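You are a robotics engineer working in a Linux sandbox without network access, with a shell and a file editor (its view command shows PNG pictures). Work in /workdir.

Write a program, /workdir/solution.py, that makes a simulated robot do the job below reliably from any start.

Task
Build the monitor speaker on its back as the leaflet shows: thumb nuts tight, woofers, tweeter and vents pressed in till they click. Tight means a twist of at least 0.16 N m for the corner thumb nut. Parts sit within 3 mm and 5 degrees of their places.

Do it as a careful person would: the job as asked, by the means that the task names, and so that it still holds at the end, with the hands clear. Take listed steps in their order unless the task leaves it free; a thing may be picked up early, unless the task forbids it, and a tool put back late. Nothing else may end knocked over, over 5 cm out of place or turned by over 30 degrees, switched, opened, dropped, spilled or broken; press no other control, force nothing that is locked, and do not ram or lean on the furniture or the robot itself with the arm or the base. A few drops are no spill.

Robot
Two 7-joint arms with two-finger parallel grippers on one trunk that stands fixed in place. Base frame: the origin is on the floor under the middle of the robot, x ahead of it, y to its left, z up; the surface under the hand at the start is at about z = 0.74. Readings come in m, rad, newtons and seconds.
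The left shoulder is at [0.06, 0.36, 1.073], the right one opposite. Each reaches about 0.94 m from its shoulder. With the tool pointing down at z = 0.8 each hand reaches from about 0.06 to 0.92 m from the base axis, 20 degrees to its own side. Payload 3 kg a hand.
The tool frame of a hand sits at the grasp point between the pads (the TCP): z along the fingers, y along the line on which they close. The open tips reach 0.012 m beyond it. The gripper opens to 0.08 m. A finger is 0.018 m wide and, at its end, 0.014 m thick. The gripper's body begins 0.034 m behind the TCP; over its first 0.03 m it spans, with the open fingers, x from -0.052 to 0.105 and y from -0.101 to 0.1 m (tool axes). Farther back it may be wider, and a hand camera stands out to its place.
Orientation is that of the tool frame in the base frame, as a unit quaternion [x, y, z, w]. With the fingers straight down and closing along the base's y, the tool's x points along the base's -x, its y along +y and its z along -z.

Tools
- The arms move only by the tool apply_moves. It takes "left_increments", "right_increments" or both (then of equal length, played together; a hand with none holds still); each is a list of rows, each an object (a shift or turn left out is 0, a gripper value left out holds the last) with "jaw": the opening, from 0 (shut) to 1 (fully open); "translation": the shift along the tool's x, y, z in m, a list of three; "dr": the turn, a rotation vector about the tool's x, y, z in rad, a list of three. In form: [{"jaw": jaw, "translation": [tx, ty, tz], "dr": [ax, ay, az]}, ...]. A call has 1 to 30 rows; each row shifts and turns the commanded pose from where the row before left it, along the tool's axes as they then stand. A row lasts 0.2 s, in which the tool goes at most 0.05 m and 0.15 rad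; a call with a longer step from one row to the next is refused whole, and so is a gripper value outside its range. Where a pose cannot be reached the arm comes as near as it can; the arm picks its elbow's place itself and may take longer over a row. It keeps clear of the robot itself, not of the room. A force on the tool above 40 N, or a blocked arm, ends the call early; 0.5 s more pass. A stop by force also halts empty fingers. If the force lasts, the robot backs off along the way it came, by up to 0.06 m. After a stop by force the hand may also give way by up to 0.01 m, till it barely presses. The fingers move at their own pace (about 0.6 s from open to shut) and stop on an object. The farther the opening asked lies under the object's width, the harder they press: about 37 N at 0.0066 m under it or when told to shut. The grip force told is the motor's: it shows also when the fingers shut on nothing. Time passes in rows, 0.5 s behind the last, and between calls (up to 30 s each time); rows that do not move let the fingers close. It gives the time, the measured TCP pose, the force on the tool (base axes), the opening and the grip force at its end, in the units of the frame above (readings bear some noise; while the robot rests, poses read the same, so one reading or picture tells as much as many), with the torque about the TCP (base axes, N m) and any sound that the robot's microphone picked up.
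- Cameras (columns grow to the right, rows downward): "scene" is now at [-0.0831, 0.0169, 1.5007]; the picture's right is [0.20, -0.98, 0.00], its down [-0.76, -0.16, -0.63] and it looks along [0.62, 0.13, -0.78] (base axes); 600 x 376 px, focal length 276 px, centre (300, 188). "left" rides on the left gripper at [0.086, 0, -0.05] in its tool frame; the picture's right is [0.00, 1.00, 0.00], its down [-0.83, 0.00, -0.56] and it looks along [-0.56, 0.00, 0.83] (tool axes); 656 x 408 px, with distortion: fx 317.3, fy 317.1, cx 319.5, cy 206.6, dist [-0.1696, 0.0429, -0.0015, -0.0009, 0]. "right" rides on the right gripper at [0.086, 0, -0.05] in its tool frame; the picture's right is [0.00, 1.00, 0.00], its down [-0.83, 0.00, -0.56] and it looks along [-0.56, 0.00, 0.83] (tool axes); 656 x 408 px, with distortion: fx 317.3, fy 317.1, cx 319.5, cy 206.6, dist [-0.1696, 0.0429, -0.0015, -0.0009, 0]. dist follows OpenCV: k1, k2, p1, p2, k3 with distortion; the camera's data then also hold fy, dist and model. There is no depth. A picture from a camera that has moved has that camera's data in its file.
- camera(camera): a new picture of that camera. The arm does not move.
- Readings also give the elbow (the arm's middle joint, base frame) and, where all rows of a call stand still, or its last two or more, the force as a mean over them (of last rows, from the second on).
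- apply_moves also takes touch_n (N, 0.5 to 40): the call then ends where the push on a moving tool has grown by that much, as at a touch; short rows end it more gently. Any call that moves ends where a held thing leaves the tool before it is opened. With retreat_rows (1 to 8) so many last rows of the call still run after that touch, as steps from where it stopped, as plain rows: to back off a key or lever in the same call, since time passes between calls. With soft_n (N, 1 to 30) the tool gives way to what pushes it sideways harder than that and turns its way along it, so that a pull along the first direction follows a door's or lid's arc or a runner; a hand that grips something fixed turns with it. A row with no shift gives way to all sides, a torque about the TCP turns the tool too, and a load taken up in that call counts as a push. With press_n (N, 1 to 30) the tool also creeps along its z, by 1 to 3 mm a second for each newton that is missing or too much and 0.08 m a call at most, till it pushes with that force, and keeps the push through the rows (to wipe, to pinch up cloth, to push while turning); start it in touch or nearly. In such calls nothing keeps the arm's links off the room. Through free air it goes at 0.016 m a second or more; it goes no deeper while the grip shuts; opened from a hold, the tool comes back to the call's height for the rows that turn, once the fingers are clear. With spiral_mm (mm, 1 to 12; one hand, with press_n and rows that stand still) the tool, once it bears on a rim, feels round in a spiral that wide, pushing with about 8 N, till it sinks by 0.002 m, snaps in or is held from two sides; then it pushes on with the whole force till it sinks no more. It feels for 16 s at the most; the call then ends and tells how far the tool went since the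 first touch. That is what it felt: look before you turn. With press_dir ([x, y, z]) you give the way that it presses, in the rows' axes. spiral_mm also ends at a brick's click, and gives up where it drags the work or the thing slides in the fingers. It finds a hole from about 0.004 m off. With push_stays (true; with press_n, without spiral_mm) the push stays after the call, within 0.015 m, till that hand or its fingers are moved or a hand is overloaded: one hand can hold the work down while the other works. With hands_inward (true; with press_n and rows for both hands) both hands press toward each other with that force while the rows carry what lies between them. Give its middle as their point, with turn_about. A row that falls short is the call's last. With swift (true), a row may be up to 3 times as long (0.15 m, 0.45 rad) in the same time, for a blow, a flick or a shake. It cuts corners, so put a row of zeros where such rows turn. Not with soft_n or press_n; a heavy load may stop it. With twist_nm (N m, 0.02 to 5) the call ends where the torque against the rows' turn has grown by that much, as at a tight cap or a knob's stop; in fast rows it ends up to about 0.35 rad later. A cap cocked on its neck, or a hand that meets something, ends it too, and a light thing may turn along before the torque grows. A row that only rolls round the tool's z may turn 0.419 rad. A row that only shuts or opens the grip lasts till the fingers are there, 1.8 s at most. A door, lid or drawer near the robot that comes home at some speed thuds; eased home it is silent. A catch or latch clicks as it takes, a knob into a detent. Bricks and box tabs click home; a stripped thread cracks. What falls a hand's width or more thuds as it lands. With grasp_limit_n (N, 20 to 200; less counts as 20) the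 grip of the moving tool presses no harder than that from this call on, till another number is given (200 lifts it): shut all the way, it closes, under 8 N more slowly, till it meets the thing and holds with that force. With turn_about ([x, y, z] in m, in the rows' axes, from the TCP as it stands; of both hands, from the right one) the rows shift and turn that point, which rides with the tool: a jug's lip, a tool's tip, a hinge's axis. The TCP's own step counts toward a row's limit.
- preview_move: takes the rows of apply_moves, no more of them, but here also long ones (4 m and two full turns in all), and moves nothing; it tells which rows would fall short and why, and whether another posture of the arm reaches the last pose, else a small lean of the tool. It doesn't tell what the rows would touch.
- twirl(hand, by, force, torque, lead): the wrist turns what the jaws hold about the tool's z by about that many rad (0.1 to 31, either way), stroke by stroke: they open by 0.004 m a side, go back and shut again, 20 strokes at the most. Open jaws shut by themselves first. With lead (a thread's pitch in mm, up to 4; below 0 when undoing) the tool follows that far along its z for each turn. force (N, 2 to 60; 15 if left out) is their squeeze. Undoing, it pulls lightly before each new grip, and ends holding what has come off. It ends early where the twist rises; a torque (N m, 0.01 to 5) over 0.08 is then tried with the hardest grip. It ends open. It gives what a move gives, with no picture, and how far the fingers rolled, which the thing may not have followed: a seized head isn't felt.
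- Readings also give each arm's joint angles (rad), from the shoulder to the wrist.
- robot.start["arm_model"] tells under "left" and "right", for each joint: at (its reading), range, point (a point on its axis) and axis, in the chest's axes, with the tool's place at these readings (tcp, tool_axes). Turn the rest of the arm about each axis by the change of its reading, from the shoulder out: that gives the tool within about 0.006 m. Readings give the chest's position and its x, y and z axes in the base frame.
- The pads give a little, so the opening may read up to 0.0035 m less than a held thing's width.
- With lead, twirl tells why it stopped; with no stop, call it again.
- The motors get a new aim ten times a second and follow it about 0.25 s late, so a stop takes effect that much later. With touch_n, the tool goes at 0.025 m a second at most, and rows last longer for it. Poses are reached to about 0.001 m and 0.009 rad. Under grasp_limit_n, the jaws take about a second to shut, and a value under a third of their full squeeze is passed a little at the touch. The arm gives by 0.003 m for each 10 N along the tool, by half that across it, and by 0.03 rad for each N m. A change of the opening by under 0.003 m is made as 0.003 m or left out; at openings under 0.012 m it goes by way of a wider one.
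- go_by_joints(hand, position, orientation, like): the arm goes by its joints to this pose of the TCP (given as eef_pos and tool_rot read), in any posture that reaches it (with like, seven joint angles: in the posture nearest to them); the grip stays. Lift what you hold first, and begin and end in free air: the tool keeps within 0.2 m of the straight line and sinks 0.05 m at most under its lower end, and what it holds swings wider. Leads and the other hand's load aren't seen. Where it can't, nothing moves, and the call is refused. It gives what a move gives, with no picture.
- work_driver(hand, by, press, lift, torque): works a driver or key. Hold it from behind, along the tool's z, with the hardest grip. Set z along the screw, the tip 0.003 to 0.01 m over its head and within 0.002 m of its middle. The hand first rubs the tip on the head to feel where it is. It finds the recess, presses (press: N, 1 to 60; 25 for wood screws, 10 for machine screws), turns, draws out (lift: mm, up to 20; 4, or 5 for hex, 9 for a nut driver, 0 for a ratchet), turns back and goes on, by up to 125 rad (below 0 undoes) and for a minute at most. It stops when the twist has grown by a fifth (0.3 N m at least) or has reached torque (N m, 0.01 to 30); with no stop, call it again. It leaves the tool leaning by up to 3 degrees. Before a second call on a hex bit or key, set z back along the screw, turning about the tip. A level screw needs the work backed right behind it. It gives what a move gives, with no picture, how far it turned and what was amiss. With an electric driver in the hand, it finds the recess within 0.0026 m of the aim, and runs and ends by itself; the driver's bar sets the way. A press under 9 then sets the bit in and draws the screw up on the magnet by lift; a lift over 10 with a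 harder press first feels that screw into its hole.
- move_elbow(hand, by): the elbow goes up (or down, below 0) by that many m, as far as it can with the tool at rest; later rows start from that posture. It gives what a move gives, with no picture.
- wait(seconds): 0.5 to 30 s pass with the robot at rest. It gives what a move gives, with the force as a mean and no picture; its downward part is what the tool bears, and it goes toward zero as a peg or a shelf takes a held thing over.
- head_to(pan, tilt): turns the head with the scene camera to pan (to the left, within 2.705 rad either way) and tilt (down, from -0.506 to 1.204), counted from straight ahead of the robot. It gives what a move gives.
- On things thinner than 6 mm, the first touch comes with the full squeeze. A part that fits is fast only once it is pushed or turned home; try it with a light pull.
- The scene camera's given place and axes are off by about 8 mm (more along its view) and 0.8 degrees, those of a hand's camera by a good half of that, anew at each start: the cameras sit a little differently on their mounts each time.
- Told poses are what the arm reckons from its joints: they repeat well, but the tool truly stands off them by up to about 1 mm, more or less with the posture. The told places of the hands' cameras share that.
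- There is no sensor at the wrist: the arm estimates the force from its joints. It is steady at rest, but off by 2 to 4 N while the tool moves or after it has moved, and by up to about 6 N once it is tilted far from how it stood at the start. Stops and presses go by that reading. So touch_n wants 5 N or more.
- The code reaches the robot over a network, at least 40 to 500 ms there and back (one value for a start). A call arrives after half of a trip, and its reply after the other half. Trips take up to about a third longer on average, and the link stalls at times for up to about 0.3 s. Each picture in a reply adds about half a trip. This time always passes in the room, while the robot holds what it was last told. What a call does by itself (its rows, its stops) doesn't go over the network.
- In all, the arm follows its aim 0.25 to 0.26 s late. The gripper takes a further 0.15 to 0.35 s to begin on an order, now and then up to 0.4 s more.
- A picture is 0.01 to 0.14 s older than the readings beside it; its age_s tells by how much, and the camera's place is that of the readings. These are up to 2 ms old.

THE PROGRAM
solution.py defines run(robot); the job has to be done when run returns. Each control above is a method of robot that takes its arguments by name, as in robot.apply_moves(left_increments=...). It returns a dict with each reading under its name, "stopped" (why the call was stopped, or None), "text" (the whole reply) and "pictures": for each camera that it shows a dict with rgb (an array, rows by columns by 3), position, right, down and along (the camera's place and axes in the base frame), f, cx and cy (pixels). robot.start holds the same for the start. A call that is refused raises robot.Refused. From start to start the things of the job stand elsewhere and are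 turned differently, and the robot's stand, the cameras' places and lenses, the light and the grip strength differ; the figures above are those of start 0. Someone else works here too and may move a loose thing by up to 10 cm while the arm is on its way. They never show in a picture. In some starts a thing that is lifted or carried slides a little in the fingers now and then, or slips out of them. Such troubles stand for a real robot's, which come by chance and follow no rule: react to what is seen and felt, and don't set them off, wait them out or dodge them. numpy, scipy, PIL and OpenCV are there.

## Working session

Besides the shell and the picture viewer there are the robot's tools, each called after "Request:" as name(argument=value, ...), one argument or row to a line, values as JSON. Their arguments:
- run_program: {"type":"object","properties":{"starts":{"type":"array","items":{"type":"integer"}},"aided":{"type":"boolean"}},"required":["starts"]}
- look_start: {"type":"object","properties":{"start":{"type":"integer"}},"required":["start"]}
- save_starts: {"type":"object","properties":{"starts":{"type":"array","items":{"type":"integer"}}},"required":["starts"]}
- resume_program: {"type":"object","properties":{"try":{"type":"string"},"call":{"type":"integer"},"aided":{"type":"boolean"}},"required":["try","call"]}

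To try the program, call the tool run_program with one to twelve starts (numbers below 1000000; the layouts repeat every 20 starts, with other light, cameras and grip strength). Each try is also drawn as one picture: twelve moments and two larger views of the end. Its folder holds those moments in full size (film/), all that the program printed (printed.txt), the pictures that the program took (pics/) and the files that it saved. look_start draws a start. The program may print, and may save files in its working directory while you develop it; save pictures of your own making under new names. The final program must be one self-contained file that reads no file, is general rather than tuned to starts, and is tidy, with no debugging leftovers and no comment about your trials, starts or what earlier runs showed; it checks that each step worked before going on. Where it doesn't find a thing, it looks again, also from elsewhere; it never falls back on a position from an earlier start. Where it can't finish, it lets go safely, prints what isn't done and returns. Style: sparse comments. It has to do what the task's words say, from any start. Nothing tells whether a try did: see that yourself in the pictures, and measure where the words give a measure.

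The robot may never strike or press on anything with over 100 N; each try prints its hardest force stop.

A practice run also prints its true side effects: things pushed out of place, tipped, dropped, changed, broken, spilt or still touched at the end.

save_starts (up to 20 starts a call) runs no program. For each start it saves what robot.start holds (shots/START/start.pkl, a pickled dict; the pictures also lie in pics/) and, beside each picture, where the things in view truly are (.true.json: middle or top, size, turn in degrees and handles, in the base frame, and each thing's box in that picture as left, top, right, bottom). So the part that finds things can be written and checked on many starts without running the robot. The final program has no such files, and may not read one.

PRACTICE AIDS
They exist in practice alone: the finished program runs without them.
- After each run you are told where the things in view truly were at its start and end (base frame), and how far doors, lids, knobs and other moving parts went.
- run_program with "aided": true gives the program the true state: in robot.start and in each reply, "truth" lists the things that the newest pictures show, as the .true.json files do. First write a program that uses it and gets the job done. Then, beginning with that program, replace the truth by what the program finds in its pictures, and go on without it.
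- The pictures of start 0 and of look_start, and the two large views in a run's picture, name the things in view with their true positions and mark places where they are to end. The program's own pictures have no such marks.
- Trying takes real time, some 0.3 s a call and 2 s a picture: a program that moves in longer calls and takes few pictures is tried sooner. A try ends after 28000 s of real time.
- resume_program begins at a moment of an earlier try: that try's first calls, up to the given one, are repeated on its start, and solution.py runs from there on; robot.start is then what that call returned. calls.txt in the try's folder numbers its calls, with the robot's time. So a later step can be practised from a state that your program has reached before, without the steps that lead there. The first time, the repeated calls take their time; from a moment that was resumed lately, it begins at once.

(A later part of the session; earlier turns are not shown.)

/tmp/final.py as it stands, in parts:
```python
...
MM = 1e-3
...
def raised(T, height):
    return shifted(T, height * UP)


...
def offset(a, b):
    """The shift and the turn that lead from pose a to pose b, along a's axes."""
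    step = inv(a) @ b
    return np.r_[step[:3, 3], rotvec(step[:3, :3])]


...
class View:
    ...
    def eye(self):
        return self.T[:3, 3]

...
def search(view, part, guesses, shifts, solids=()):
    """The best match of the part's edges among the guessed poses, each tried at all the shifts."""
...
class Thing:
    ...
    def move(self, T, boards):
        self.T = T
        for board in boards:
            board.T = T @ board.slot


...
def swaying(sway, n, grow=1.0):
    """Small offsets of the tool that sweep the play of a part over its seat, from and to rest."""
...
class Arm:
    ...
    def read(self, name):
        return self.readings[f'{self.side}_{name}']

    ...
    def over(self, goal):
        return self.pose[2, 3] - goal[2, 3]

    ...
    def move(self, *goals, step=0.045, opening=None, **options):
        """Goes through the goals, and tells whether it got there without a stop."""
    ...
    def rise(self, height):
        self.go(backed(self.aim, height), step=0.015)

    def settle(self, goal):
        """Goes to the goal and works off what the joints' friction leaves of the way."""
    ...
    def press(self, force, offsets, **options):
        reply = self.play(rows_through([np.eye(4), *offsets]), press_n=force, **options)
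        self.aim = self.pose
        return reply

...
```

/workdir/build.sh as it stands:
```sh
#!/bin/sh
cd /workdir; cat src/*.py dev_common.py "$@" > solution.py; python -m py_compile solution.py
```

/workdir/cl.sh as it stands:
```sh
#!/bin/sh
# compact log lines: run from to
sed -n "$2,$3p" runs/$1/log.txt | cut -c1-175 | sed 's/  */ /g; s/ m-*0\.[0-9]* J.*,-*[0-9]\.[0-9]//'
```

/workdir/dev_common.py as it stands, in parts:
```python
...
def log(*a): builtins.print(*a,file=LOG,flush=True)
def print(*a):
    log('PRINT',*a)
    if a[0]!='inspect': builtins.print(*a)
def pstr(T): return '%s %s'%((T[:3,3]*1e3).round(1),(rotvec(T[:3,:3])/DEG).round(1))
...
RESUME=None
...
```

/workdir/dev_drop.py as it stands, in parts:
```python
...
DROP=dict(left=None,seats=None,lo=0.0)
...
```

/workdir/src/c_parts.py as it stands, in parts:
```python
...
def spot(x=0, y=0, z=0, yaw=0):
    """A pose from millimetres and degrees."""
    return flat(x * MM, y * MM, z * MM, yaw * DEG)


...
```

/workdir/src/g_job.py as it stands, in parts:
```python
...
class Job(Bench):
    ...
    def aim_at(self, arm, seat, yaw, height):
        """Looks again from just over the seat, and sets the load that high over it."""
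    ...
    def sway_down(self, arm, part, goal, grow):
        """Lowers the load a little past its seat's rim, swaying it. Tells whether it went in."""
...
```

```bash
cd /workdir; n=$(grep -n "====== 556" runs/047_start169/log.txt | cut -d: -f1); ./cl.sh 047_start169 $n $((n+175)) | grep -v "move_elbow\| x1 \[" | cut -c1-130 | head -120
```

```text
====== 556 bass vent [ 0. -36.]
-- pick right bass vent 
 #557 1286s r x2 [614.4 64.2 930. ] 78.7 [ 1. 1. -3.] g21.8 0N 
 #558 1289s r x9 [ 647.6 -325. 928.9] 39.4 [ 0. 1. -2.] g33.7 0N 
 #559 1296s r x3 touch=12 [ 648. -326.2 799. ] 39.4 [ 1. 0. -2.] g33.7 0N 
 loc 94 bass vent [0.17 0.69 0. ] [ 0. -0. 0.2] 0.92 n59
 #561 1297s r x1 touch=12 [ 648. -325.1 773.8] 39.4 [-1. 1. -2.] g33.7 0N 
 #565 1301s r x5 touch=8 [ 648.2 -325.1 754.6] 39.9 [ 0. 0. -1.] g33.7 0N 
 #566 1303s r x1 grasp=200 [ 648.3 -324.9 754.5] 39.6 [ 0. 1. -1.] g15.8 35N 
 #567 1304s r x3 [ 648.3 -325.5 784.5] 39.6 [ 1. 0. -2.] g15.8 35N 
-- hand_over right 
 #568 1305s r x4 [ 649.2 -325.7 930.2] 39.6 [ 0. 1. -1.] g15.8 35N 
 #569 1308s r x12 [449.7 -11.1 961.2] 89.9 [ 2. 1. -0.] g15.8 35N 
 #571 1313s l x17 [ 451. 59.1 1034.2] -89.7 [-1. -1. -0.] g42.0 0N 
 #572 1316s l x2 touch=10 [ 451.6 30.5 1000.4] -89.6 [-0. -1. 0.] g42.0 0N 
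 held 95 bass vent [-3.1 -0.1 0.4] [0. 0.8 0. ] 0.68 n47
 #574 1317s l x1 touch=8 [451.8 16.4 982.7] -89.7 [-1. -1. 1.] g42.0 0N 
 #575 1319s l x1 touch=8 [451.9 15.8 982.5] -89.7 [-1. -0. 0.] g42.0 0N 
 #576 1321s l x1 grasp=200 [450.7 15.7 982.3] -89.6 [-3. -1. -0.] g24.0 35N 
 #578 1323s r x3 [450.8 -44.6 998.9] 89.8 [-0. 2. -0.] g25.7 0N 
 #579 1327s r x17 [ 301. -599.8 1050.7] 0.1 [ 2. -0. -2.] g25.7 0N 
-- approach left 
 #580 1331s l x17 [651.3 66.8 931. ] 3.8 [-1. -0. 0.] g24.0 35N 
 held 96 bass vent [-0.9 0. 1.2] [-0. 0.2 -0. ] 0.88 n65
 loc 96 speaker frame [-0.34 1.06 0.32] [0. 0. 0.45] 0.99 n188
-- aim_at left 
 #583 1334s l x1 touch=12 [649.7 68.5 886.6] 4.4 [-1. -1. 1.] g24.0 35N 
 held 97 bass vent [ 0.1 0.2 -0.2] [ 0.4 0.4 -0. ] 0.81 n61
 loc 97 speaker frame [0.1 0.24 0.18] [0. 0. 0.01] 0.97 n172
 #585 1336s l x1 touch=12 [649.7 68.5 878.6] 4.4 [ 0. -0. -0.] g24.0 35N 
-- sway_down left 
 #589 1341s l x24 touch=7 [649.5 67.3 875.3] 3.8 [-1. 0. 2.] g24.0 35N stopped in row 12: TOUCH
 #590 1345s l x18 press=6 [650.9 66.2 875.3] 3.8 [-3. 0. 6.] g24.0 35N 
 #591 1350s l x18 press=6 [651.6 66.9 874.9] 3.8 [-0. 1. 6.] g24.0 35N 
 -> False [ -0.6 -38.8 93.8] [ 0. -0.1 89.7]
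-- approach left 
 #593 1351s l x2 [650.2 66.9 927.8] 3.8 [ 0. -0. -1.] g24.0 35N 
 #595 1358s l x23 [649.7 67.6 928.2] -175.6 [-0. -1. -1.] g24.0 35N 
 held 98 bass vent [ 0.6 -0.3 -0.5] [ 0. -0.7 0. ] 0.73 n54
 loc 98 speaker frame [-0.36 -0.16 0.12] [ 0. 0. -0.04] 0.97 n174
-- aim_at left 
 #597 1360s l x1 touch=12 [648.3 67.5 883.3] -175.5 [ 1. -1. 0.] g24.0 35N 
 held 99 bass vent [-0.8 0.6 0.2] [0. 0.6 0. ] 0.82 n62
 loc 99 speaker frame [ 0.07 -0.26 0.1 ] [ 0. 0. -0.02] 0.96 n139
 #599 1362s l x1 touch=12 [649.7 67.3 876.3] -175.5 [ 0. -0. 0.] g24.0 35N 
-- sway_down left 
 #601 1365s l x24 touch=7 [651.7 67.2 874.8] -176.0 [-2. 0. 3.] g24.0 35N stopped in row 9: TOUCH
 #602 1369s l x18 press=6 [652.7 67.2 874.6] -175.9 [-0. 3. 7.] g24.0 35N 
 #603 1373s l x18 press=6 [652.3 67. 874.3] -175.8 [1. 2. 6.] g23.8 35N 
 -> False [ -0.9 -37.6 93.5] [ -0.2 -0.1 -89.8]
-- approach left 
 #605 1375s l x2 [650.9 66.7 927.7] -175.9 [-0. -0. -2.] g23.8 35N 
 held 100 bass vent [ 1.5 -0.7 -0.9] [-0.2 -3.8 0. ] 0.75 n54
 loc 100 speaker frame [-0.15 0.39 0.33] [ 0. 0. -0.02] 0.98 n175
-- aim_at left 
 #608 1378s l x2 touch=12 [648.4 65.6 882.6] -176.3 [-1. -0. 0.] g23.8 35N 
 held 101 bass vent [-1.1 0. 0.8] [-0.2 0.7 0. ] 0.69 n50
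 loc 101 speaker frame [-0.05 -0.13 0.31] [ 0. 0. -0.] 0.93 n136
 #610 1380s l x1 touch=12 [648.6 65.8 874.8] -176.3 [-1. -1. 2.] g23.8 35N 
-- sway_down left 
 #612 1382s l x24 touch=7 [648.6 65.8 874.6] -175.8 [ 0. -0. -2.] g23.8 35N stopped in row 5: TOUCH
 #613 1386s l x18 press=6 [648.8 64.9 874.4] -175.8 [-1. -0. 7.] g23.5 35N 
 #614 1390s l x18 press=6 [648.3 65.6 873.8] -175.8 [-2. 0. 5.] g23.5 35N 
 -> False [ -1.6 -35. 93.8] [ -0.1 0.1 -89.8]
PRINT bass vent: it did not go in
-- set_down left 
 #616 1392s l x2 [648.1 65.8 926.9] -175.8 [-0. -1. -1.] g23.5 35N 
 #617 1396s l x16 [560.4 240.4 927.7] -60.2 [-0. -2. -0.] g23.5 35N 
 #618 1402s l x3 touch=12 [560.9 240.8 807.2] -60.2 [ 0. -0. 0.] g23.5 35N 
 #619 1402s l x1 touch=12 [560.9 240.8 799.1] -60.2 [-1. 0. 2.] g23.5 35N 
 #622 1406s l x5 touch=7 [560.3 239.5 780.7] -60.2 [ 1. -0. 0.] g23.5 35N stopped in row 5: TOUCH
 #623 1407s l x1 touch=7 [560.6 240.1 780.8] -59.7 [0. 0. 0.] g23.5 35N stopped in row 1: TOUCH
 #625 1410s l x3 [560.1 240.3 819.9] -60.2 [ 0. -0. -1.] g33.7 0N 
-- pick left bass vent 
 #626 1411s l x3 [559.8 240.3 929.1] -60.2 [-0. 0. -2.] g33.7 0N 
 #627 1413s l x5 [559.8 239.8 929.6] -90.4 [-1. -1. -1.] g41.6 0N 
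 #628 1417s l x3 touch=12 [559.7 239.9 823.8] -90.2 [-1. -1. -0.] g41.6 0N 
 loc 102 bass vent [ 1.2 -2.36 0. ] [0. 0. 0.] 0.74 n64
 loc 102 bass vent [ 1.21 -2.35 0. ] [0. 0. 0.] 0.74 n64
 #630 1419s l x1 touch=12 [560.2 237.6 798.5] -90.2 [-0. -1. 1.] g41.6 0N 
 #634 1423s l x5 touch=8 [561.2 237.9 779. ] -89.7 [-1. -0. 1.] g41.6 0N 
 #635 1425s l x1 grasp=200 [561. 238. 778.9] -89.7 [-1. -0. 1.] g23.5 35N 
 #636 1426s l x3 [561.2 237.5 808.8] -89.7 [-0. 0. -2.] g23.5 35N 
-- approach left 
 #637 1427s l x3 [561.3 237.6 929.6] -89.7 [-1. -0. -1.] g23.5 35N 
 #638 1430s l x12 [649.3 67.9 929.9] 4.0 [-0. 1. -0.] g23.5 35N 
 held 103 bass vent [ 1.4 0.3 -1.1] [0.3 0.2 0. ] 0.83 n62
 loc 103 speaker frame [ 0.16 -0.11 0.01] [0. 0. 0.05] 0.98 n187
-- aim_at left 
 #640 1433s l x2 touch=12 [650.8 67.3 883. ] 4.4 [-1. -1. 2.] g23.5 35N 
 held 104 bass vent [ 0.1 0.3 -0.4] [-0.2 0.3 0. ] 0.77 n57
 loc 104 speaker frame [0.06 0.35 0.24] [0. 0. 0.05] 0.94 n165
 #642 1434s l x1 touch=12 [650.8 67.7 874.4] 4.4 [-1. -1. 1.] g23.5 35N 
-- sway_down left 
 #646 1439s l x24 touch=7 [650.7 67.5 871.9] 4.1 [-0. -1. 2.] g23.5 35N stopped in row 10: TOUCH
 #647 1444s l x18 press=6 [652.9 68.3 871.8] 4.2 [-1. -1. 6.] g23.5 34N 
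 #648 1448s l x18 press=6 [652.5 68. 871.6] 4.2 [-1. -0. 6.] g23.5 35N 
 -> False [ 0.7 -37.7 93.8] [ -0.1 -0.2 120.1]
-- approach left 
 #650 1450s l x2 [651.7 68. 927.1] 4.1 [-0. -2. -1.] g23.5 35N 
 held 105 bass vent [-0.1 -0.3 -0.3] [ 0.2 -0.4 -0. ] 0.85 n64
 loc 105 speaker frame [ 0.05 -0.26 0.12] [ 0. 0. -0.01] 0.98 n187
-- aim_at left 
 #653 1453s l x2 touch=12 [649.8 66.9 879.8] 4.1 [ 0. -0. 1.] g23.5 36N 
 held 106 bass vent [ 0.4 0.2 -0.3] [ 0. 0.5 -0. ] 0.72 n53
 loc 106 speaker frame [-0.1 0.26 0.22] [0. 0. 0.01] 0.97 n168
 #655 1454s l x1 touch=12 [650.2 66.7 872.4] 4.1 [0. 0. 2.] g23.5 35N 
-- sway_down left 
 #659 1462s l x24 touch=7 [650.8 67.3 864.7] 4.1 [ 0. -1. 1.] g23.5 35N 
 -> True [ -0.2 -36.4 87.3] [ -0.3 0.1 120. ]
 #660 1464s l x4 touch=7 [650.4 67.4 845.6] 4.1 [-1. -0. 2.] g23.5 35N stopped in row 4: TOUCH
 #662 1466s l x2 [651.1 67.3 874.9] 4.1 [-0. -1. -1.] g33.7 0N 
-- press_home left bass vent 
 loc 107 bass vent [-2.39 -0.09 2.93] [ 0.1 1.82 -0. ] 0.84 n47
PRINT inspect bass vent [ 2. -1.3 2.9 -1.1 -1.5 -0. ] 3.3 0.84 47
 #664 1468s l x1 touch=12 [647.4 68.3 865.6] 4.1 [-1. -1. 0.] g9.0 0N 
 #665 1469s l x1 touch=12 [648.1 67.8 860.8] 4.1 [-0. -0. -1.] g9.0 0N 
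 #668 1472s l x2 touch=7 [647.4 67.5 854.7] 4.1 [-1. 0. 2.] g9.0 0N stopped in row 2: TOUCH
 #669 1474s l x8 press=14 [647.9 67.4 854.4] 4.0 [-5. 1. 14.] g9.0 0N 
 #670 1476s l x8 press=26 [647.5 67.6 853.6] 4.1 [-10. 5. 26.] g9.2 0N heard: snap
```

```bash
cd /workdir; cat > t_v6.py <<'E'
import re,glob,sys,collections
import numpy as np
S=collections.defaultdict(list)
for f in sorted(sum((glob.glob('runs/%s*/log.txt'%p) for p in sys.argv[1:]),[])):
    L=open(f).read().split('\n'); cur=None
    for i,l in enumerate(L):
        if l.startswith('======'): cur=re.sub(r'\[.*','',l).split(None,2)[2].strip(); S[cur].append([f.split('/')[1][-3:],''])
        if l.startswith('-- sway_down'):
            j=i+1; n=0
            while j<len(L) and not L[j].startswith('   ->') and not L[j].startswith('PRINT'): n+='press' in L[j]; j+=1
            S[cur][-1][1]+=('%d'%n if 'True' in L[j] else 'x')
for k,v in S.items(): print(k,sorted(collections.Counter(x[1] for x in v).items(),key=lambda x:-x[1]))
print([x for x in S['bass vent'] if 'x' in x[1]])
E
python t_v6.py 040 042 047; sed -n '/^class Vent/,/^class Woofer/p' src/c_parts.py; sed -n '/^def locate_held/,/^def /p' src/b_vision.py
```

```text
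crossover board [('0', 32), ('1', 2)]
damping pad [('', 68)]
long side board [('0', 64), ('', 2), ('1', 2)]
short side board [('0', 60), ('00', 3), ('11x1', 1)]
front baffle [('0', 32)]
thumb nut [('0', 102), ('1', 23), ('011', 1)]
tweeter [('0', 21), ('1', 6), ('2', 3), ('x2', 1)]
bass vent [('0', 24), ('2', 5), ('x2', 5), ('x1', 5), ('1', 5), ('xx0', 4), ('xx2', 4), ('x0', 3), ('', 2), ('xx1', 2), ('xxxx0', 1), ('xxxxxx1', 1)]
woofer [('0', 58)]
[['130', 'xx0'], ['133', 'xx0'], ['137', 'x2'], ['137', 'x1'], ['139', 'x1'], ['139', 'x2'], ['140', 'xx2'], ['143', 'x0'], ['143', 'x2'], ['145', 'x2'], ['145', 'x2'], ['146', 'x1'], ['155', 'xx2'], ['155', 'xx2'], ['158', 'x0'], ['159', 'x0'], ['169', 'xxxx0'], ['170', 'xx1'], ['171', 'x1'], ['171', 'xx0'], ['180', 'xx0'], ['180', 'xx2'], ['182', 'xxxxxx1'], ['196', 'xx1'], ['196', 'x1']]
class Vent(Plug):
    name, radius = 'bass vent', 0.02
    solids = [drum(12.1, 30, 37.7), drum(8.2, 0, 30)]
    grips = from_above(24, 42, 39)
    rim, top, apart, skin = 30, 38, 10, np.r_[circles(11.2, 31, 37, n=8), circles(7.3, 1, 15, n=8)]
    in_hand = (2, 0.5, 4, 1, 4, 0)

    def edges(self, eye):
        tube = drum_edges(self.solids[1], eye, DARK, n=24)
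        edges = np.vstack([tube[tube[:, 2] < 29.9 * MM], drum_edges(self.solids[0], eye, DARK)])
        behind = edges[:, :3] + 3 * (edges[:, :3] - eye)
        outline = edges[~np.any([solid.hides(behind, eye, -0.8 * MM) for solid in self.solids], 0)]
        return np.vstack([outline, ring(8.15, 37.7, ANY, n=24)]) if eye[2] > 0.045 and norm(eye) < 0.17 else outline


class LyingVent(Vent):
    """It is taken by its tube, such that the flange stays free for the other hand."""
    level, turns, ends = 12, range(0, 360, 15), (0, 180)
    rest = pose([0, 0, 11 * MM], rot([0, 82.5 * DEG, 0])) @ spot(z=-19)
    grips = from_above(16, 34, 14.5, [0], -11, inv(rest))
    spare = from_above(44, 58, 14.5, range(0, 360, 90), 0, inv(rest), 0.5) + from_above(44, 58, 14.5, frame=inv(rest), cost=1.5)
    in_hand, by_flange = (3, 0.5, 3, 0, 5, 2), from_above(24, 42, 39, [180])
    flips = [spot(yaw=yaw) for yaw in range(0, 360, 3)]

    def signs(self, x, y):
        out = np.minimum(beyond(x, y, 19, 8), beyond(x - 15, y, 4, 12))
        return [(out < 0, 'black', True), (between(out, 2, 6), 'black', False),
                (between(out, 8, 14), 'black', False)]


LEAFLET, FRAME, CROSSOVER, PAD, BAFFLE = Leaflet(), Frame(), Crossover(), Pad(), Baffle()
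LONG_BOARD, SHORT_BOARD = Board('long side board', 98), Board('short side board', 43.5)
NUT, TWEETER, VENT, LYING_VENT, WOOFER = Nut(), Tweeter(), Vent(), LyingVent(), Woofer()


class Seat:
    """A part's place on the frame."""

    def __init__(self, part, *place):
        self.part, self.T = part, spot(*place)


STEPS = [[Seat(CROSSOVER, 0, 0, FLOOR)],
         [Seat(PAD, 62 * s, 0, FLOOR) for s in (-1, 1)],
         [Seat(LONG_BOARD, 0, 49 * s, FLOOR) for s in (-1, 1)],
         [Seat(SHORT_BOARD, 104 * s, 0, FLOOR, 90) for s in (-1, 1)],
         [Seat(BAFFLE, 0, 0, FACE)],
         [Seat(NUT, 104 * a, 49 * b, FACE) for a, b in CORNERS],
         [Seat(TWEETER, 0, 0, FACE - TWEETER.rim)],
         [Seat(VENT, 0, 36 * s, FACE - VENT.rim) for s in (-1, 1)],
         [Seat(WOOFER, 62 * s, 0, FACE - WOOFER.rim) for s in (-1, 1)]]
SEATS = [seat for step in STEPS for seat in step]


class Speaker(Part):
    """The frame with the seats filled so far. Once the baffle is on, it is known by that."""
    name, radius, turns = FRAME.name, FRAME.radius, FRAME.turns

    def __init__(self, filled=()):
        self.filled = list(filled)
        self.closed = any(seat.part is BAFFLE for seat in filled)
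        self.added = [solid.moved(seat.T) for seat in filled for solid in seat.part.solids]
        self.solids = FRAME.solids + self.added
        self.level, self.least = (FACE, 0.6) if self.closed else (FLOOR, FRAME.least)

    @property
    def body(self):
        return FRAME.body + self.added

    def pieces(self):
        return FRAME.pieces() + [(solid.moved(seat.T), tint) for seat in self.filled for solid, tint in seat.part.pieces()]

    def signs(self, x, y):
        if self.closed:
            return BAFFLE.signs(x, y)
        if not self.filled:
            return FRAME.signs(x, y)
        floor = (beyond(x, y, 115, 60) < 0) & (beyond(np.abs(x) - 62, y, 28, 32) > 0)
        return [CROSSOVER.signs(x, y)[0], (floor, 'bare', False), FRAME.signs(x, y)[2]]

    def edges(self, eye):
        if not self.closed:
            return FRAME.edges(eye)
        edges = BAFFLE.edges(eye - FACE * MM * UP)
        edges[:, 2] += FACE * MM
        for solid in self.added:
            if solid.round:
                edges = edges[solid.distance(edges[:, :3]) > 1.5 * MM]
        return edges
def locate_held(view, part, T, tool, freedom, solids=()):
    """Finds a part in the fingers. It counts as having slid from T only where that fits clearly better."""
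    best = fit([view], part, T, freedom, solids, tool)
    for slide, sideways, pivot in ((12 * MM, 0, 0), (4 * MM, 1, 6 * DEG), (12 * MM, 1, 24 * DEG)):
        if best.share < (0.72 if sideways else 0.85):
            step = max(1.5 * norm(view.eye - tool[:3, 3]) / view.focal[0], 0.7 * MM, sideways * slide / 10)
            n = int(pivot * part.radius / step / 1.5)
            turns = np.arange(-n, n + 1) * pivot / max(n, 1)
            guesses = [nudge(tool, [0, 0, 0, 0, a, 0]) @ inv(tool) @ T for a in turns]
            shifts = np.unique(lattice(slide, step, sideways * tool[:3, 0], tool[:3, 2]), axis=0)
            found = fit([view], part, search(view, part, guesses, shifts, solids), freedom, solids, tool)
            if found.share > best.share + (0.1 if sideways else 0.04) and found.count > best.count:
                best = found
    return best


def locate_seated(view, part, T, solids):
```

```bash
cd /workdir; cat > t_v7.py <<'E'
import re,glob,sys,collections
import numpy as np
def nums(s): return [float(x) for x in re.findall(r'-?\d+\.?\d*',s)]
def tcp(l):
    m=re.search(r'\[(.*?)\] (\S+) ',l); return np.array(nums(m[1])),np.radians(float(m[2]))
rows=[]
for f in sorted(sum((glob.glob('runs/%s*/log.txt'%p) for p in sys.argv[2:]),[])):
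    L=open(f).read().split('\n'); cur=None; hist=''
    for i,l in enumerate(L):
        if l.startswith('======'): cur=l; hist=''
        if l.startswith('-- sway_down') and sys.argv[1] in cur:
            k=i-1
            while not L[k].startswith('  #'): k-=1
            p0,yaw=tcp(L[k])
            j=i+1; n=0
            while j<len(L) and not L[j].startswith('   ->') and not L[j].startswith('PRINT'): n+='press' in L[j]; j+=1
            if 'True' not in L[j]: hist+='x'; continue
            hist+=str(n)
            p1,_=tcp(L[j-1]); p2,_=tcp(L[j+1]); F=nums(re.findall(r'\[(.*?)\]',L[j+1])[1])
            seat=nums(cur.split('[')[1]); rel=nums(L[j].split('True')[1])
            c,s=np.cos(yaw),np.sin(yaw); R=np.array([[c,s],[-s,c]])
            ins=next((x for x in L[j:j+14] if 'loc' in x and sys.argv[1] in x),None)
            d=R@np.array(nums(ins.split(sys.argv[1])[1])[:2]) if ins else np.zeros(2)
            rows.append((f.split('/')[1][-3:],l.split()[-1][0],hist,R@(p1-p0)[:2],R@(p2-p0)[:2],d))
for r in rows: print(r[0],r[1],r[2].ljust(7),*['%5.1f %5.1f |'%tuple(v) for v in r[3:]])
for k in (3,4,5): v=np.array([r[k] for r in rows]); print(v.mean(0).round(2),v.std(0).round(2))
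E
python t_v7.py vent 040 042 047 | awk 'NF<6 || $3!="0"'; python t_v7.py tweeter 040 042 047 | tail -3;  python t_v7.py woofer 040 042 047 | tail -3; sed -n '/^class Baffle/,/^class Nut/p' src/c_parts.py | head -24
```

```text
130 l xx0      -0.4   0.1 |  -0.6  -0.1 |  -0.7  -0.4 |
132 r 2         0.4   0.3 |   0.1   0.2 |  -0.7   0.1 |
133 r xx0       0.4   0.3 |   0.3  -0.2 |  -1.9   0.1 |
137 l x2        0.7  -0.3 |   0.3  -0.7 |  -0.7  -0.0 |
137 l x1       -1.5   0.5 |  -1.6   0.5 |  -0.6   0.5 |
139 l x1       -2.0   0.1 |  -1.8   0.1 |  -0.9  -0.2 |
139 l x2       -1.2   1.1 |  -1.3   0.8 |  -0.2  -0.1 |
140 l xx2       0.2  -0.9 |  -0.1  -0.8 |  -1.9  -0.6 |
141 l 1        -1.1   0.8 |  -1.2   0.6 |  -2.8   0.6 |
142 l 1        -1.6   0.9 |  -1.7   0.8 |  -2.2   0.6 |
143 r x0        0.4   0.1 |  -0.5  -0.1 |  -2.4  -0.1 |
143 l x2        0.1  -0.6 |   0.4  -0.8 |  -2.3   0.5 |
144 r 1         0.7  -0.7 |   0.0  -0.2 |  -2.1   0.3 |
145 l x2        0.7   0.7 |   0.0   0.4 |  -2.5  -0.1 |
145 l x2        0.5   0.1 |  -0.1  -0.6 |  -1.9   0.4 |
146 l x1       -0.5  -0.9 |  -0.3  -1.0 |  -1.9  -0.5 |
147 r 2        -0.3  -0.1 |  -0.1  -0.4 |  -2.8  -0.1 |
155 l xx2       1.1   0.9 |   1.1   0.3 |  -1.5   0.1 |
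155 l xx2       0.1  -1.1 |  -0.4  -1.6 |  -2.9  -0.6 |
158 r x0        0.2   0.2 |  -0.5   0.6 |  -2.2  -0.1 |
159 l 2        -0.4  -0.7 |  -0.6  -0.6 |  -2.7   0.2 |
159 l x0        0.3  -0.8 |  -0.3  -0.8 |  -3.3   0.2 |
169 l xxxx0    -0.2  -0.1 |  -0.6   0.0 |  -2.4   0.1 |
170 l xx1      -1.4   1.4 |  -1.7   1.5 |  -1.9   0.1 |
171 r x1       -1.1  -0.2 |  -1.1  -0.2 |  -2.4   0.3 |
171 l xx0      -0.3  -0.8 |  -0.3  -0.8 |  -3.1  -0.5 |
174 l 1        -1.4   0.4 |  -1.6   0.1 |  -2.4  -0.2 |
174 l 1        -0.4   0.4 |  -0.8   0.4 |  -2.1  -0.1 |
180 l xx0      -0.2  -0.5 |  -1.1  -0.8 |  -2.5   0.2 |
180 l xx2      -0.9   1.0 |  -1.7   1.1 |  -3.5  -0.3 |
181 l 2         1.1  -0.1 |   0.8   0.2 |  -2.7   0.1 |
182 l 2        -0.5  -0.9 |  -0.7  -1.0 |  -2.6  -0.6 |
182 l xxxxxx1  -4.3  -0.3 |  -3.4   0.3 |  -2.2   0.1 |
196 l xx1      -0.9   0.3 |  -1.1  -0.1 |  -1.9   0.0 |
196 l x1       -1.0  -0.2 |  -1.1  -0.0 |  -2.5  -0.7 |
[-0.29  0.04] [0.86 0.55]
[-0.67 -0.07] [0.74 0.54]
[-2.11 -0.04] [0.73 0.36]
[-0.02  0.01] [0.71 0.48]
[-0.06 -0.08] [0.67 0.44]
[ 0.3  -0.04] [0.66 0.31]
[ 0.   -0.14] [0.44 0.41]
[ 0.04 -0.15] [0.37 0.38]
[ 0.32 -0.07] [0.22 0.27]
class Baffle(Part):
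    """Its origin is in its face. It is held by the web between two of its holes."""
    name, radius, level, turns, rest = 'front baffle', 0.13, 23, range(0, 180, 5), spot(z=23)
    solids = [box(-115, 115, -60, 60, -9, 0)]
    grips, hover = from_above(26, 36, 3, (90, 270), 25.5) + from_above(26, 36, 3, (90, 270), -25.5), 110
    rim, sway, in_hand, feet = 21, (1, 1, 0.3), (4, 2, 4, 2, 6, 4), 14 * MM
    holes = [drum(radius, -9, 0.1, x, y) for radius, x, y in ((17, 0, 0), (27, -62, 0), (27, 62, 0), (11.5, 0, -36), (11.5, 0, 36))]
    tint, skin = 'cream', np.r_[grid(np.linspace(-113, 113, 9), (-58, 58), [0]), grid((-113, -26, 26, 113), (-20, 20), [0])]

    @cached_property
    def points(self):
        points = self.solids[0].surface()
        return points[np.all([hole.distance(points + 1e-6 * UP) > 0 for hole in self.holes], 0)]

    def pieces(self):
        return super().pieces() + [(hole, 'hole') for hole in self.holes]

    def pinched(self, T, grip):
        return T[2, 3] < 6 * MM and tilt_of(T) < 5 * DEG

    def signs(self, x, y):
        out, r = beyond(x, y, 115, 60), np.hypot(np.abs(x) - 62, y)
        return [((out < 0) & (r > 30) & (np.abs(x) > 20), 'cream', True), (r < 25, 'cream', False),
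                (between(out, 2, 12), 'cream', False)]
```

```bash
cd /workdir; cat > dev_r.py <<'E'
DROP.update(seats=[],last=13); RESUME=('047_start169',556)
def down(arm,part,goal,sway,n,top,bottom):
    offsets=swaying(sway,n); heights=np.linspace(part.rim+top,part.rim-bottom,n)*MM
    return arm.move(*[raised(goal,z)@off for z,off in zip(heights,offsets)],touch_n=7) or arm.over(goal)<(part.rim-2.8)*MM
def sB(j,arm,part,goal):
    if down(arm,part,goal,part.sway,24,1.5,4.5): return 0
    for k,mm in enumerate((3,5)):
        arm.press(8,[np.eye(4)]*3,spiral_mm=mm)
        if arm.over(goal)<(part.rim-2.8)*MM: return k+1
    return 'x'
def sC(j,arm,part,goal):
    for k,x in enumerate((0,1.2,-1.2,2.4,-2.4)):
        g=goal@spot(x)
        if k: arm.rise(4*MM); arm.settle(raised(g,(part.rim+3)*MM))
        if down(arm,part,g,(0.7,0.7,0),24,1.5,4.5): return k
    return 'x'
def sA(j,arm,part,goal): return 0 if j.sway_down(arm,part,goal,1) else 'x'
_fi=Job.feel_in
def fi(j,arm,seat,yaw,depth):
    part=seat.part; res={}
    for ex in (0,-1.5,1.5,-0.7,0.7,2.2):
        for name,s in (('A',sA),('B',sB),('C',sC)):
            goal=j.aim_at(arm,seat,yaw,(part.rim+4)*MM)@spot(ex)
            arm.settle(raised(goal,(part.rim+4)*MM)); t=arm.readings['t']
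            r=s(j,arm,part,goal); e=offset(goal@spot(-ex),arm.pose)[:2]*1e3
            log('TRIAL',name,ex,r,'%.0fs'%(arm.readings['t']-t),e,pstr(arm.grip.T))
            arm.rise((part.rim+10)*MM-arm.over(goal))
    return _fi(j,arm,seat,yaw,depth)
Job.feel_in=fi
E
./build.sh dev_drop.py dev_r.py
```

```text
(no output)
```

Request:
resume_program(
  try="047_start169",
  call=556,
)

```text
start 169: the program ran to its end; ended at 1674 s after 255 calls; force stops 0; side effects: none; picture: runs/049_start169/film.png
truly, at the start (base frame, m): speaker frame middle [0.612, 0.069, 0.792], turned -87.0 degrees; crossover board middle [0.654, -0.215, 0.75], turned 80.0 degrees; damping pad middle [0.547, 0.435, 0.755], turned -177.0 degrees; damping pad middle [0.499, 0.353, 0.755], turned 116.0 degrees; long side board middle [0.703, 0.321, 0.783], turned -105.0 degrees; long side board middle [0.746, 0.309, 0.783], turned -105.0 degrees; short side board middle [0.674, 0.388, 0.783], turned -105.0 degrees; short side board middle [0.645, 0.276, 0.783], turned -105.0 degrees; front baffle middle [0.442, 0.112, 0.758], turned -96.0 degrees; corner thumb nut middle [0.458, -0.141, 0.747], turned -96.0 degrees; corner thumb nut middle [0.731, -0.323, 0.747], turned 116.0 degrees; corner thumb nut middle [0.375, -0.119, 0.747], turned 51.0 degrees; corner thumb nut middle [0.671, -0.091, 0.747], turned 127.0 degrees; tweeter middle [0.736, -0.089, 0.752], turned -37.0 degrees; bass vent middle [0.399, -0.192, 0.751], turned 3.0 degrees; bass vent middle [0.657, -0.318, 0.751], turned -140.0 degrees
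truly, at the end (base frame, m): speaker frame middle [0.613, 0.066, 0.792], turned -86.0 degrees; long side board middle [0.565, 0.063, 0.789], turned -86.0 degrees; long side board middle [0.662, 0.07, 0.789], turned -86.0 degrees; short side board middle [0.621, -0.038, 0.789], turned 4.0 degrees; short side board middle [0.607, 0.17, 0.789], turned 3.0 degrees; front baffle middle [0.614, 0.065, 0.828], turned -86.0 degrees; corner thumb nut middle [0.558, 0.166, 0.84], turned -111.0 degrees; corner thumb nut middle [0.669, -0.035, 0.84], turned 137.0 degrees; corner thumb nut middle [0.656, 0.173, 0.84], turned 93.0 degrees; corner thumb nut middle [0.571, -0.041, 0.84], turned 76.0 degrees; tweeter middle [0.614, 0.065, 0.829], turned 41.0 degrees; bass vent middle [0.399, -0.192, 0.751], turned 3.0 degrees; bass vent middle [0.65, 0.067, 0.822], turned -161.0 degrees; woofer middle [0.487, -0.29, 0.759], turned 150.0 degrees; woofer middle [0.73, 0.147, 0.759], turned 11.0 degrees; top panel middle [0.42, -0.74, 0.758], turned -90.0 degrees
```

```bash
cd /workdir; grep TRIAL runs/049_start169/log.txt; grep -A3 "spira" runs/049_start169/log.txt | grep spira | cut -c1-330 | head -8; tail -1 runs/049_start169/log.txt
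```

```text
TRIAL A 0 x 12s [ 1.92 -0.33] [ 1.3 -0.3 40.5] [-179.9    0.    -0.2]
TRIAL B 0 1 10s [1.31 0.33] [ 1.6  0.5 40.4] [179.7  -0.    6.8]
TRIAL C 0 0 5s [1.23 0.18] [ 1.6  0.1 40.2] [-179.6   -0.    -6.1]
TRIAL A -1.5 x 12s [ 1.84 -0.25] [ 1.9  0.2 40.2] [-179.8   -0.    -4. ]
TRIAL B -1.5 2 23s [0.84 0.5 ] [ 1.9  0.2 40.2] [-179.8   -0.    -4. ]
TRIAL C -1.5 1 10s [1.14 0.37] [ 1.5  0.1 37.7] [179.6  -0.    4.6]
TRIAL A 1.5 0 6s [ 2.99 -0.27] [ 1.1  0.5 37.3] [179.9   0.    3. ]
TRIAL B 1.5 0 5s [2.98 0.27] [ 1.4 -0.  37.9] [179.6  -0.    3.9]
TRIAL C 1.5 0 5s [2.35 0.48] [ 1.3  0.4 37.4] [179.7   0.    5.8]
TRIAL A -0.7 x 11s [2.81 0.58] [ 1.2  0.1 37.3] [179.8   0.    5.6]
TRIAL B -0.7 1 14s [ 1.83 -0.05] [ 1.2  0.1 37.3] [179.8   0.    5.6]
TRIAL C -0.7 1 11s [2.31 0.59] [ 1.   0.2 36.7] [178.6  -0.    6.5]
TRIAL A 0.7 0 10s [ 3.45 -0.16] [ 1.   0.2 36.7] [178.6  -0.    6.5]
TRIAL B 0.7 0 5s [ 2.97 -0.48] [ 1.1  0.5 36.9] [179.5   0.    8.6]
TRIAL C 0.7 0 5s [2.77 0.51] [ 1.1  0.5 36.9] [179.5   0.    8.6]
TRIAL A 2.2 x 11s [ 6.57 -0.21] [ 1.1  0.5 36.9] [179.5   0.    8.6]
TRIAL B 2.2 0 5s [ 4.18 -0.23] [ 1.  -0.3 36.3] [179.1   0.    8.4]
TRIAL C 2.2 x 28s [2.98 0.21] [ 1.  -0.3 36.3] [179.1   0.    8.4]
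  #601 1366s l x3 press=8 spira=3 [652.   67.6 845.9] -175.8 [-1.  0. -1.] g24.2 34N m-0.07 J-0.3,0.2 stopped in row 3: it sank and bears again, or is held from two sides
  #633 1423s l x3 press=8 spira=3 [653.4  68.1 871.4] -177.2 [-2.  2.  7.] g24.0 35N m-0.04 J-0.3,0.2 
  #634 1427s l x3 press=8 spira=5 [652.2  67.4 845.7] -176.3 [-1.  0.  0.] g24.0 34N m0.08 J-0.2,0.2 stopped in row 3: it sank and bears again, or is held from two sides
  #704 1524s l x3 press=8 spira=3 [652.1  67.5 845.9] -176.1 [-1.  0.  1.] g23.8 35N m0.05 J-0.2,0.1 stopped in row 3: it sank and bears again, or is held from two sides
real 587
```

```bash
cd /workdir; sed -n 1,25p dbg.py; cat t_h3.py | head -30
```

```text
from lib import *
ALLSEATS=[s for st in STEPS for s in st]
def unpid(p):
    if isinstance(p,str): return globals()[p]
    if p[0]=='pad': return Pad(*p[1])
    if p[0]=='speaker': return Speaker([ALLSEATS[i] for i in p[1]])
    r=Rack([]); r.solids=[Solid(*b) for b in p[1]]; return r
def rundir(run): return glob.glob('/workdir/runs/%s*'%run)[0]
def load(run,n):
    d=pickle.load(open(rundir(run)+'/dbg/%03d.pkl'%int(n),'rb'))
    v=View(d['pic'],d['fix'],d['tool'],d['gap'],d['white']); v.name='%s %s'%(run,n); v.items=[(unpid(i[0]),i[1],[Solid(*b) for b in i[2]]) for i in d['items']]; v.extra=d; return v
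if __name__=='__main__':
    # dbg.py run cols scale [run/]n[r][:crop] ...
    ims=[]
    if os.path.exists('v/a.png'): os.remove('v/a.png')
    for a in sys.argv[4:]:
        n,*c=a.split(':'); crop=None; run=sys.argv[1]
        if '/' in n: run,n=n.split('/')
        v=load(run,n.rstrip('r'))
        if c: crop=eval(c[0])
        ims.append(label(draw(v,[] if n.endswith('r') else v.items,crop,float(sys.argv[3])),v.name))
    sheet(ims,int(sys.argv[2]))
from t_m1 import *
def hunt_of(f):
    run=f.split('/')[1]; d=pickle.load(open(f,'rb')); V=[load(run,n) for n in d['views']]; j=restore(run)
    for v in V: a=j.arms[v.extra['side']=='right']; v.T=v.told@a.lens_fix; v.white=a.white
    return d,Hunt(V,unpid(d['part']),[Thing(Rack() if p[0]=='rack' else unpid(p),T) for p,T in d['things']],d['strangers'])
def err(d,part,T):
    c=apply(T,(part.points.min(0)+part.points.max(0))/2)
    if not d['truth']: return 99,99
    tr=min(d['truth'],key=lambda x:norm(x['centre']-c)); t=np.arccos(T[2,2])/DEG; u=tr['tilt']
    if len(part.flips)==2: u=min(u,180-u)
    return norm(c-tr['centre'])*1e3,abs(t-u)
if __name__=='__main__':
    ims=[]
    for a in sys.argv[2:]:
        r,n=a.split('/'); d,h=hunt_of('runs/%s/hunts/%s.pkl'%(r,n)); m,T=h.find(d['middle'],d['half']); print(a,m,err(d,h.part,T)); A=[];Bm=[]
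        for v,(on,bes) in list(zip(h.views,h.maps))[-6:]:
            S=int(sys.argv[1]); c=v.project(apply(T,h.middle)).astype(int); x0,y0=np.clip(c-S//2,0,v.size-S); crop=(x0,y0,x0+S,y0+S)
            A.append(draw(v,[(h.part,T,h.solids)],crop,260/S)); Bm.append(cv2.resize(np.dstack([on*255]*3).astype(np.uint8)[y0:y0+S,x0:x0+S],A[-1].shape[1::-1]))
        while len(A)<6: A.append(0*A[0]); Bm.append(0*A[0])
        ims+=A+Bm
    sheet(ims,6)
```

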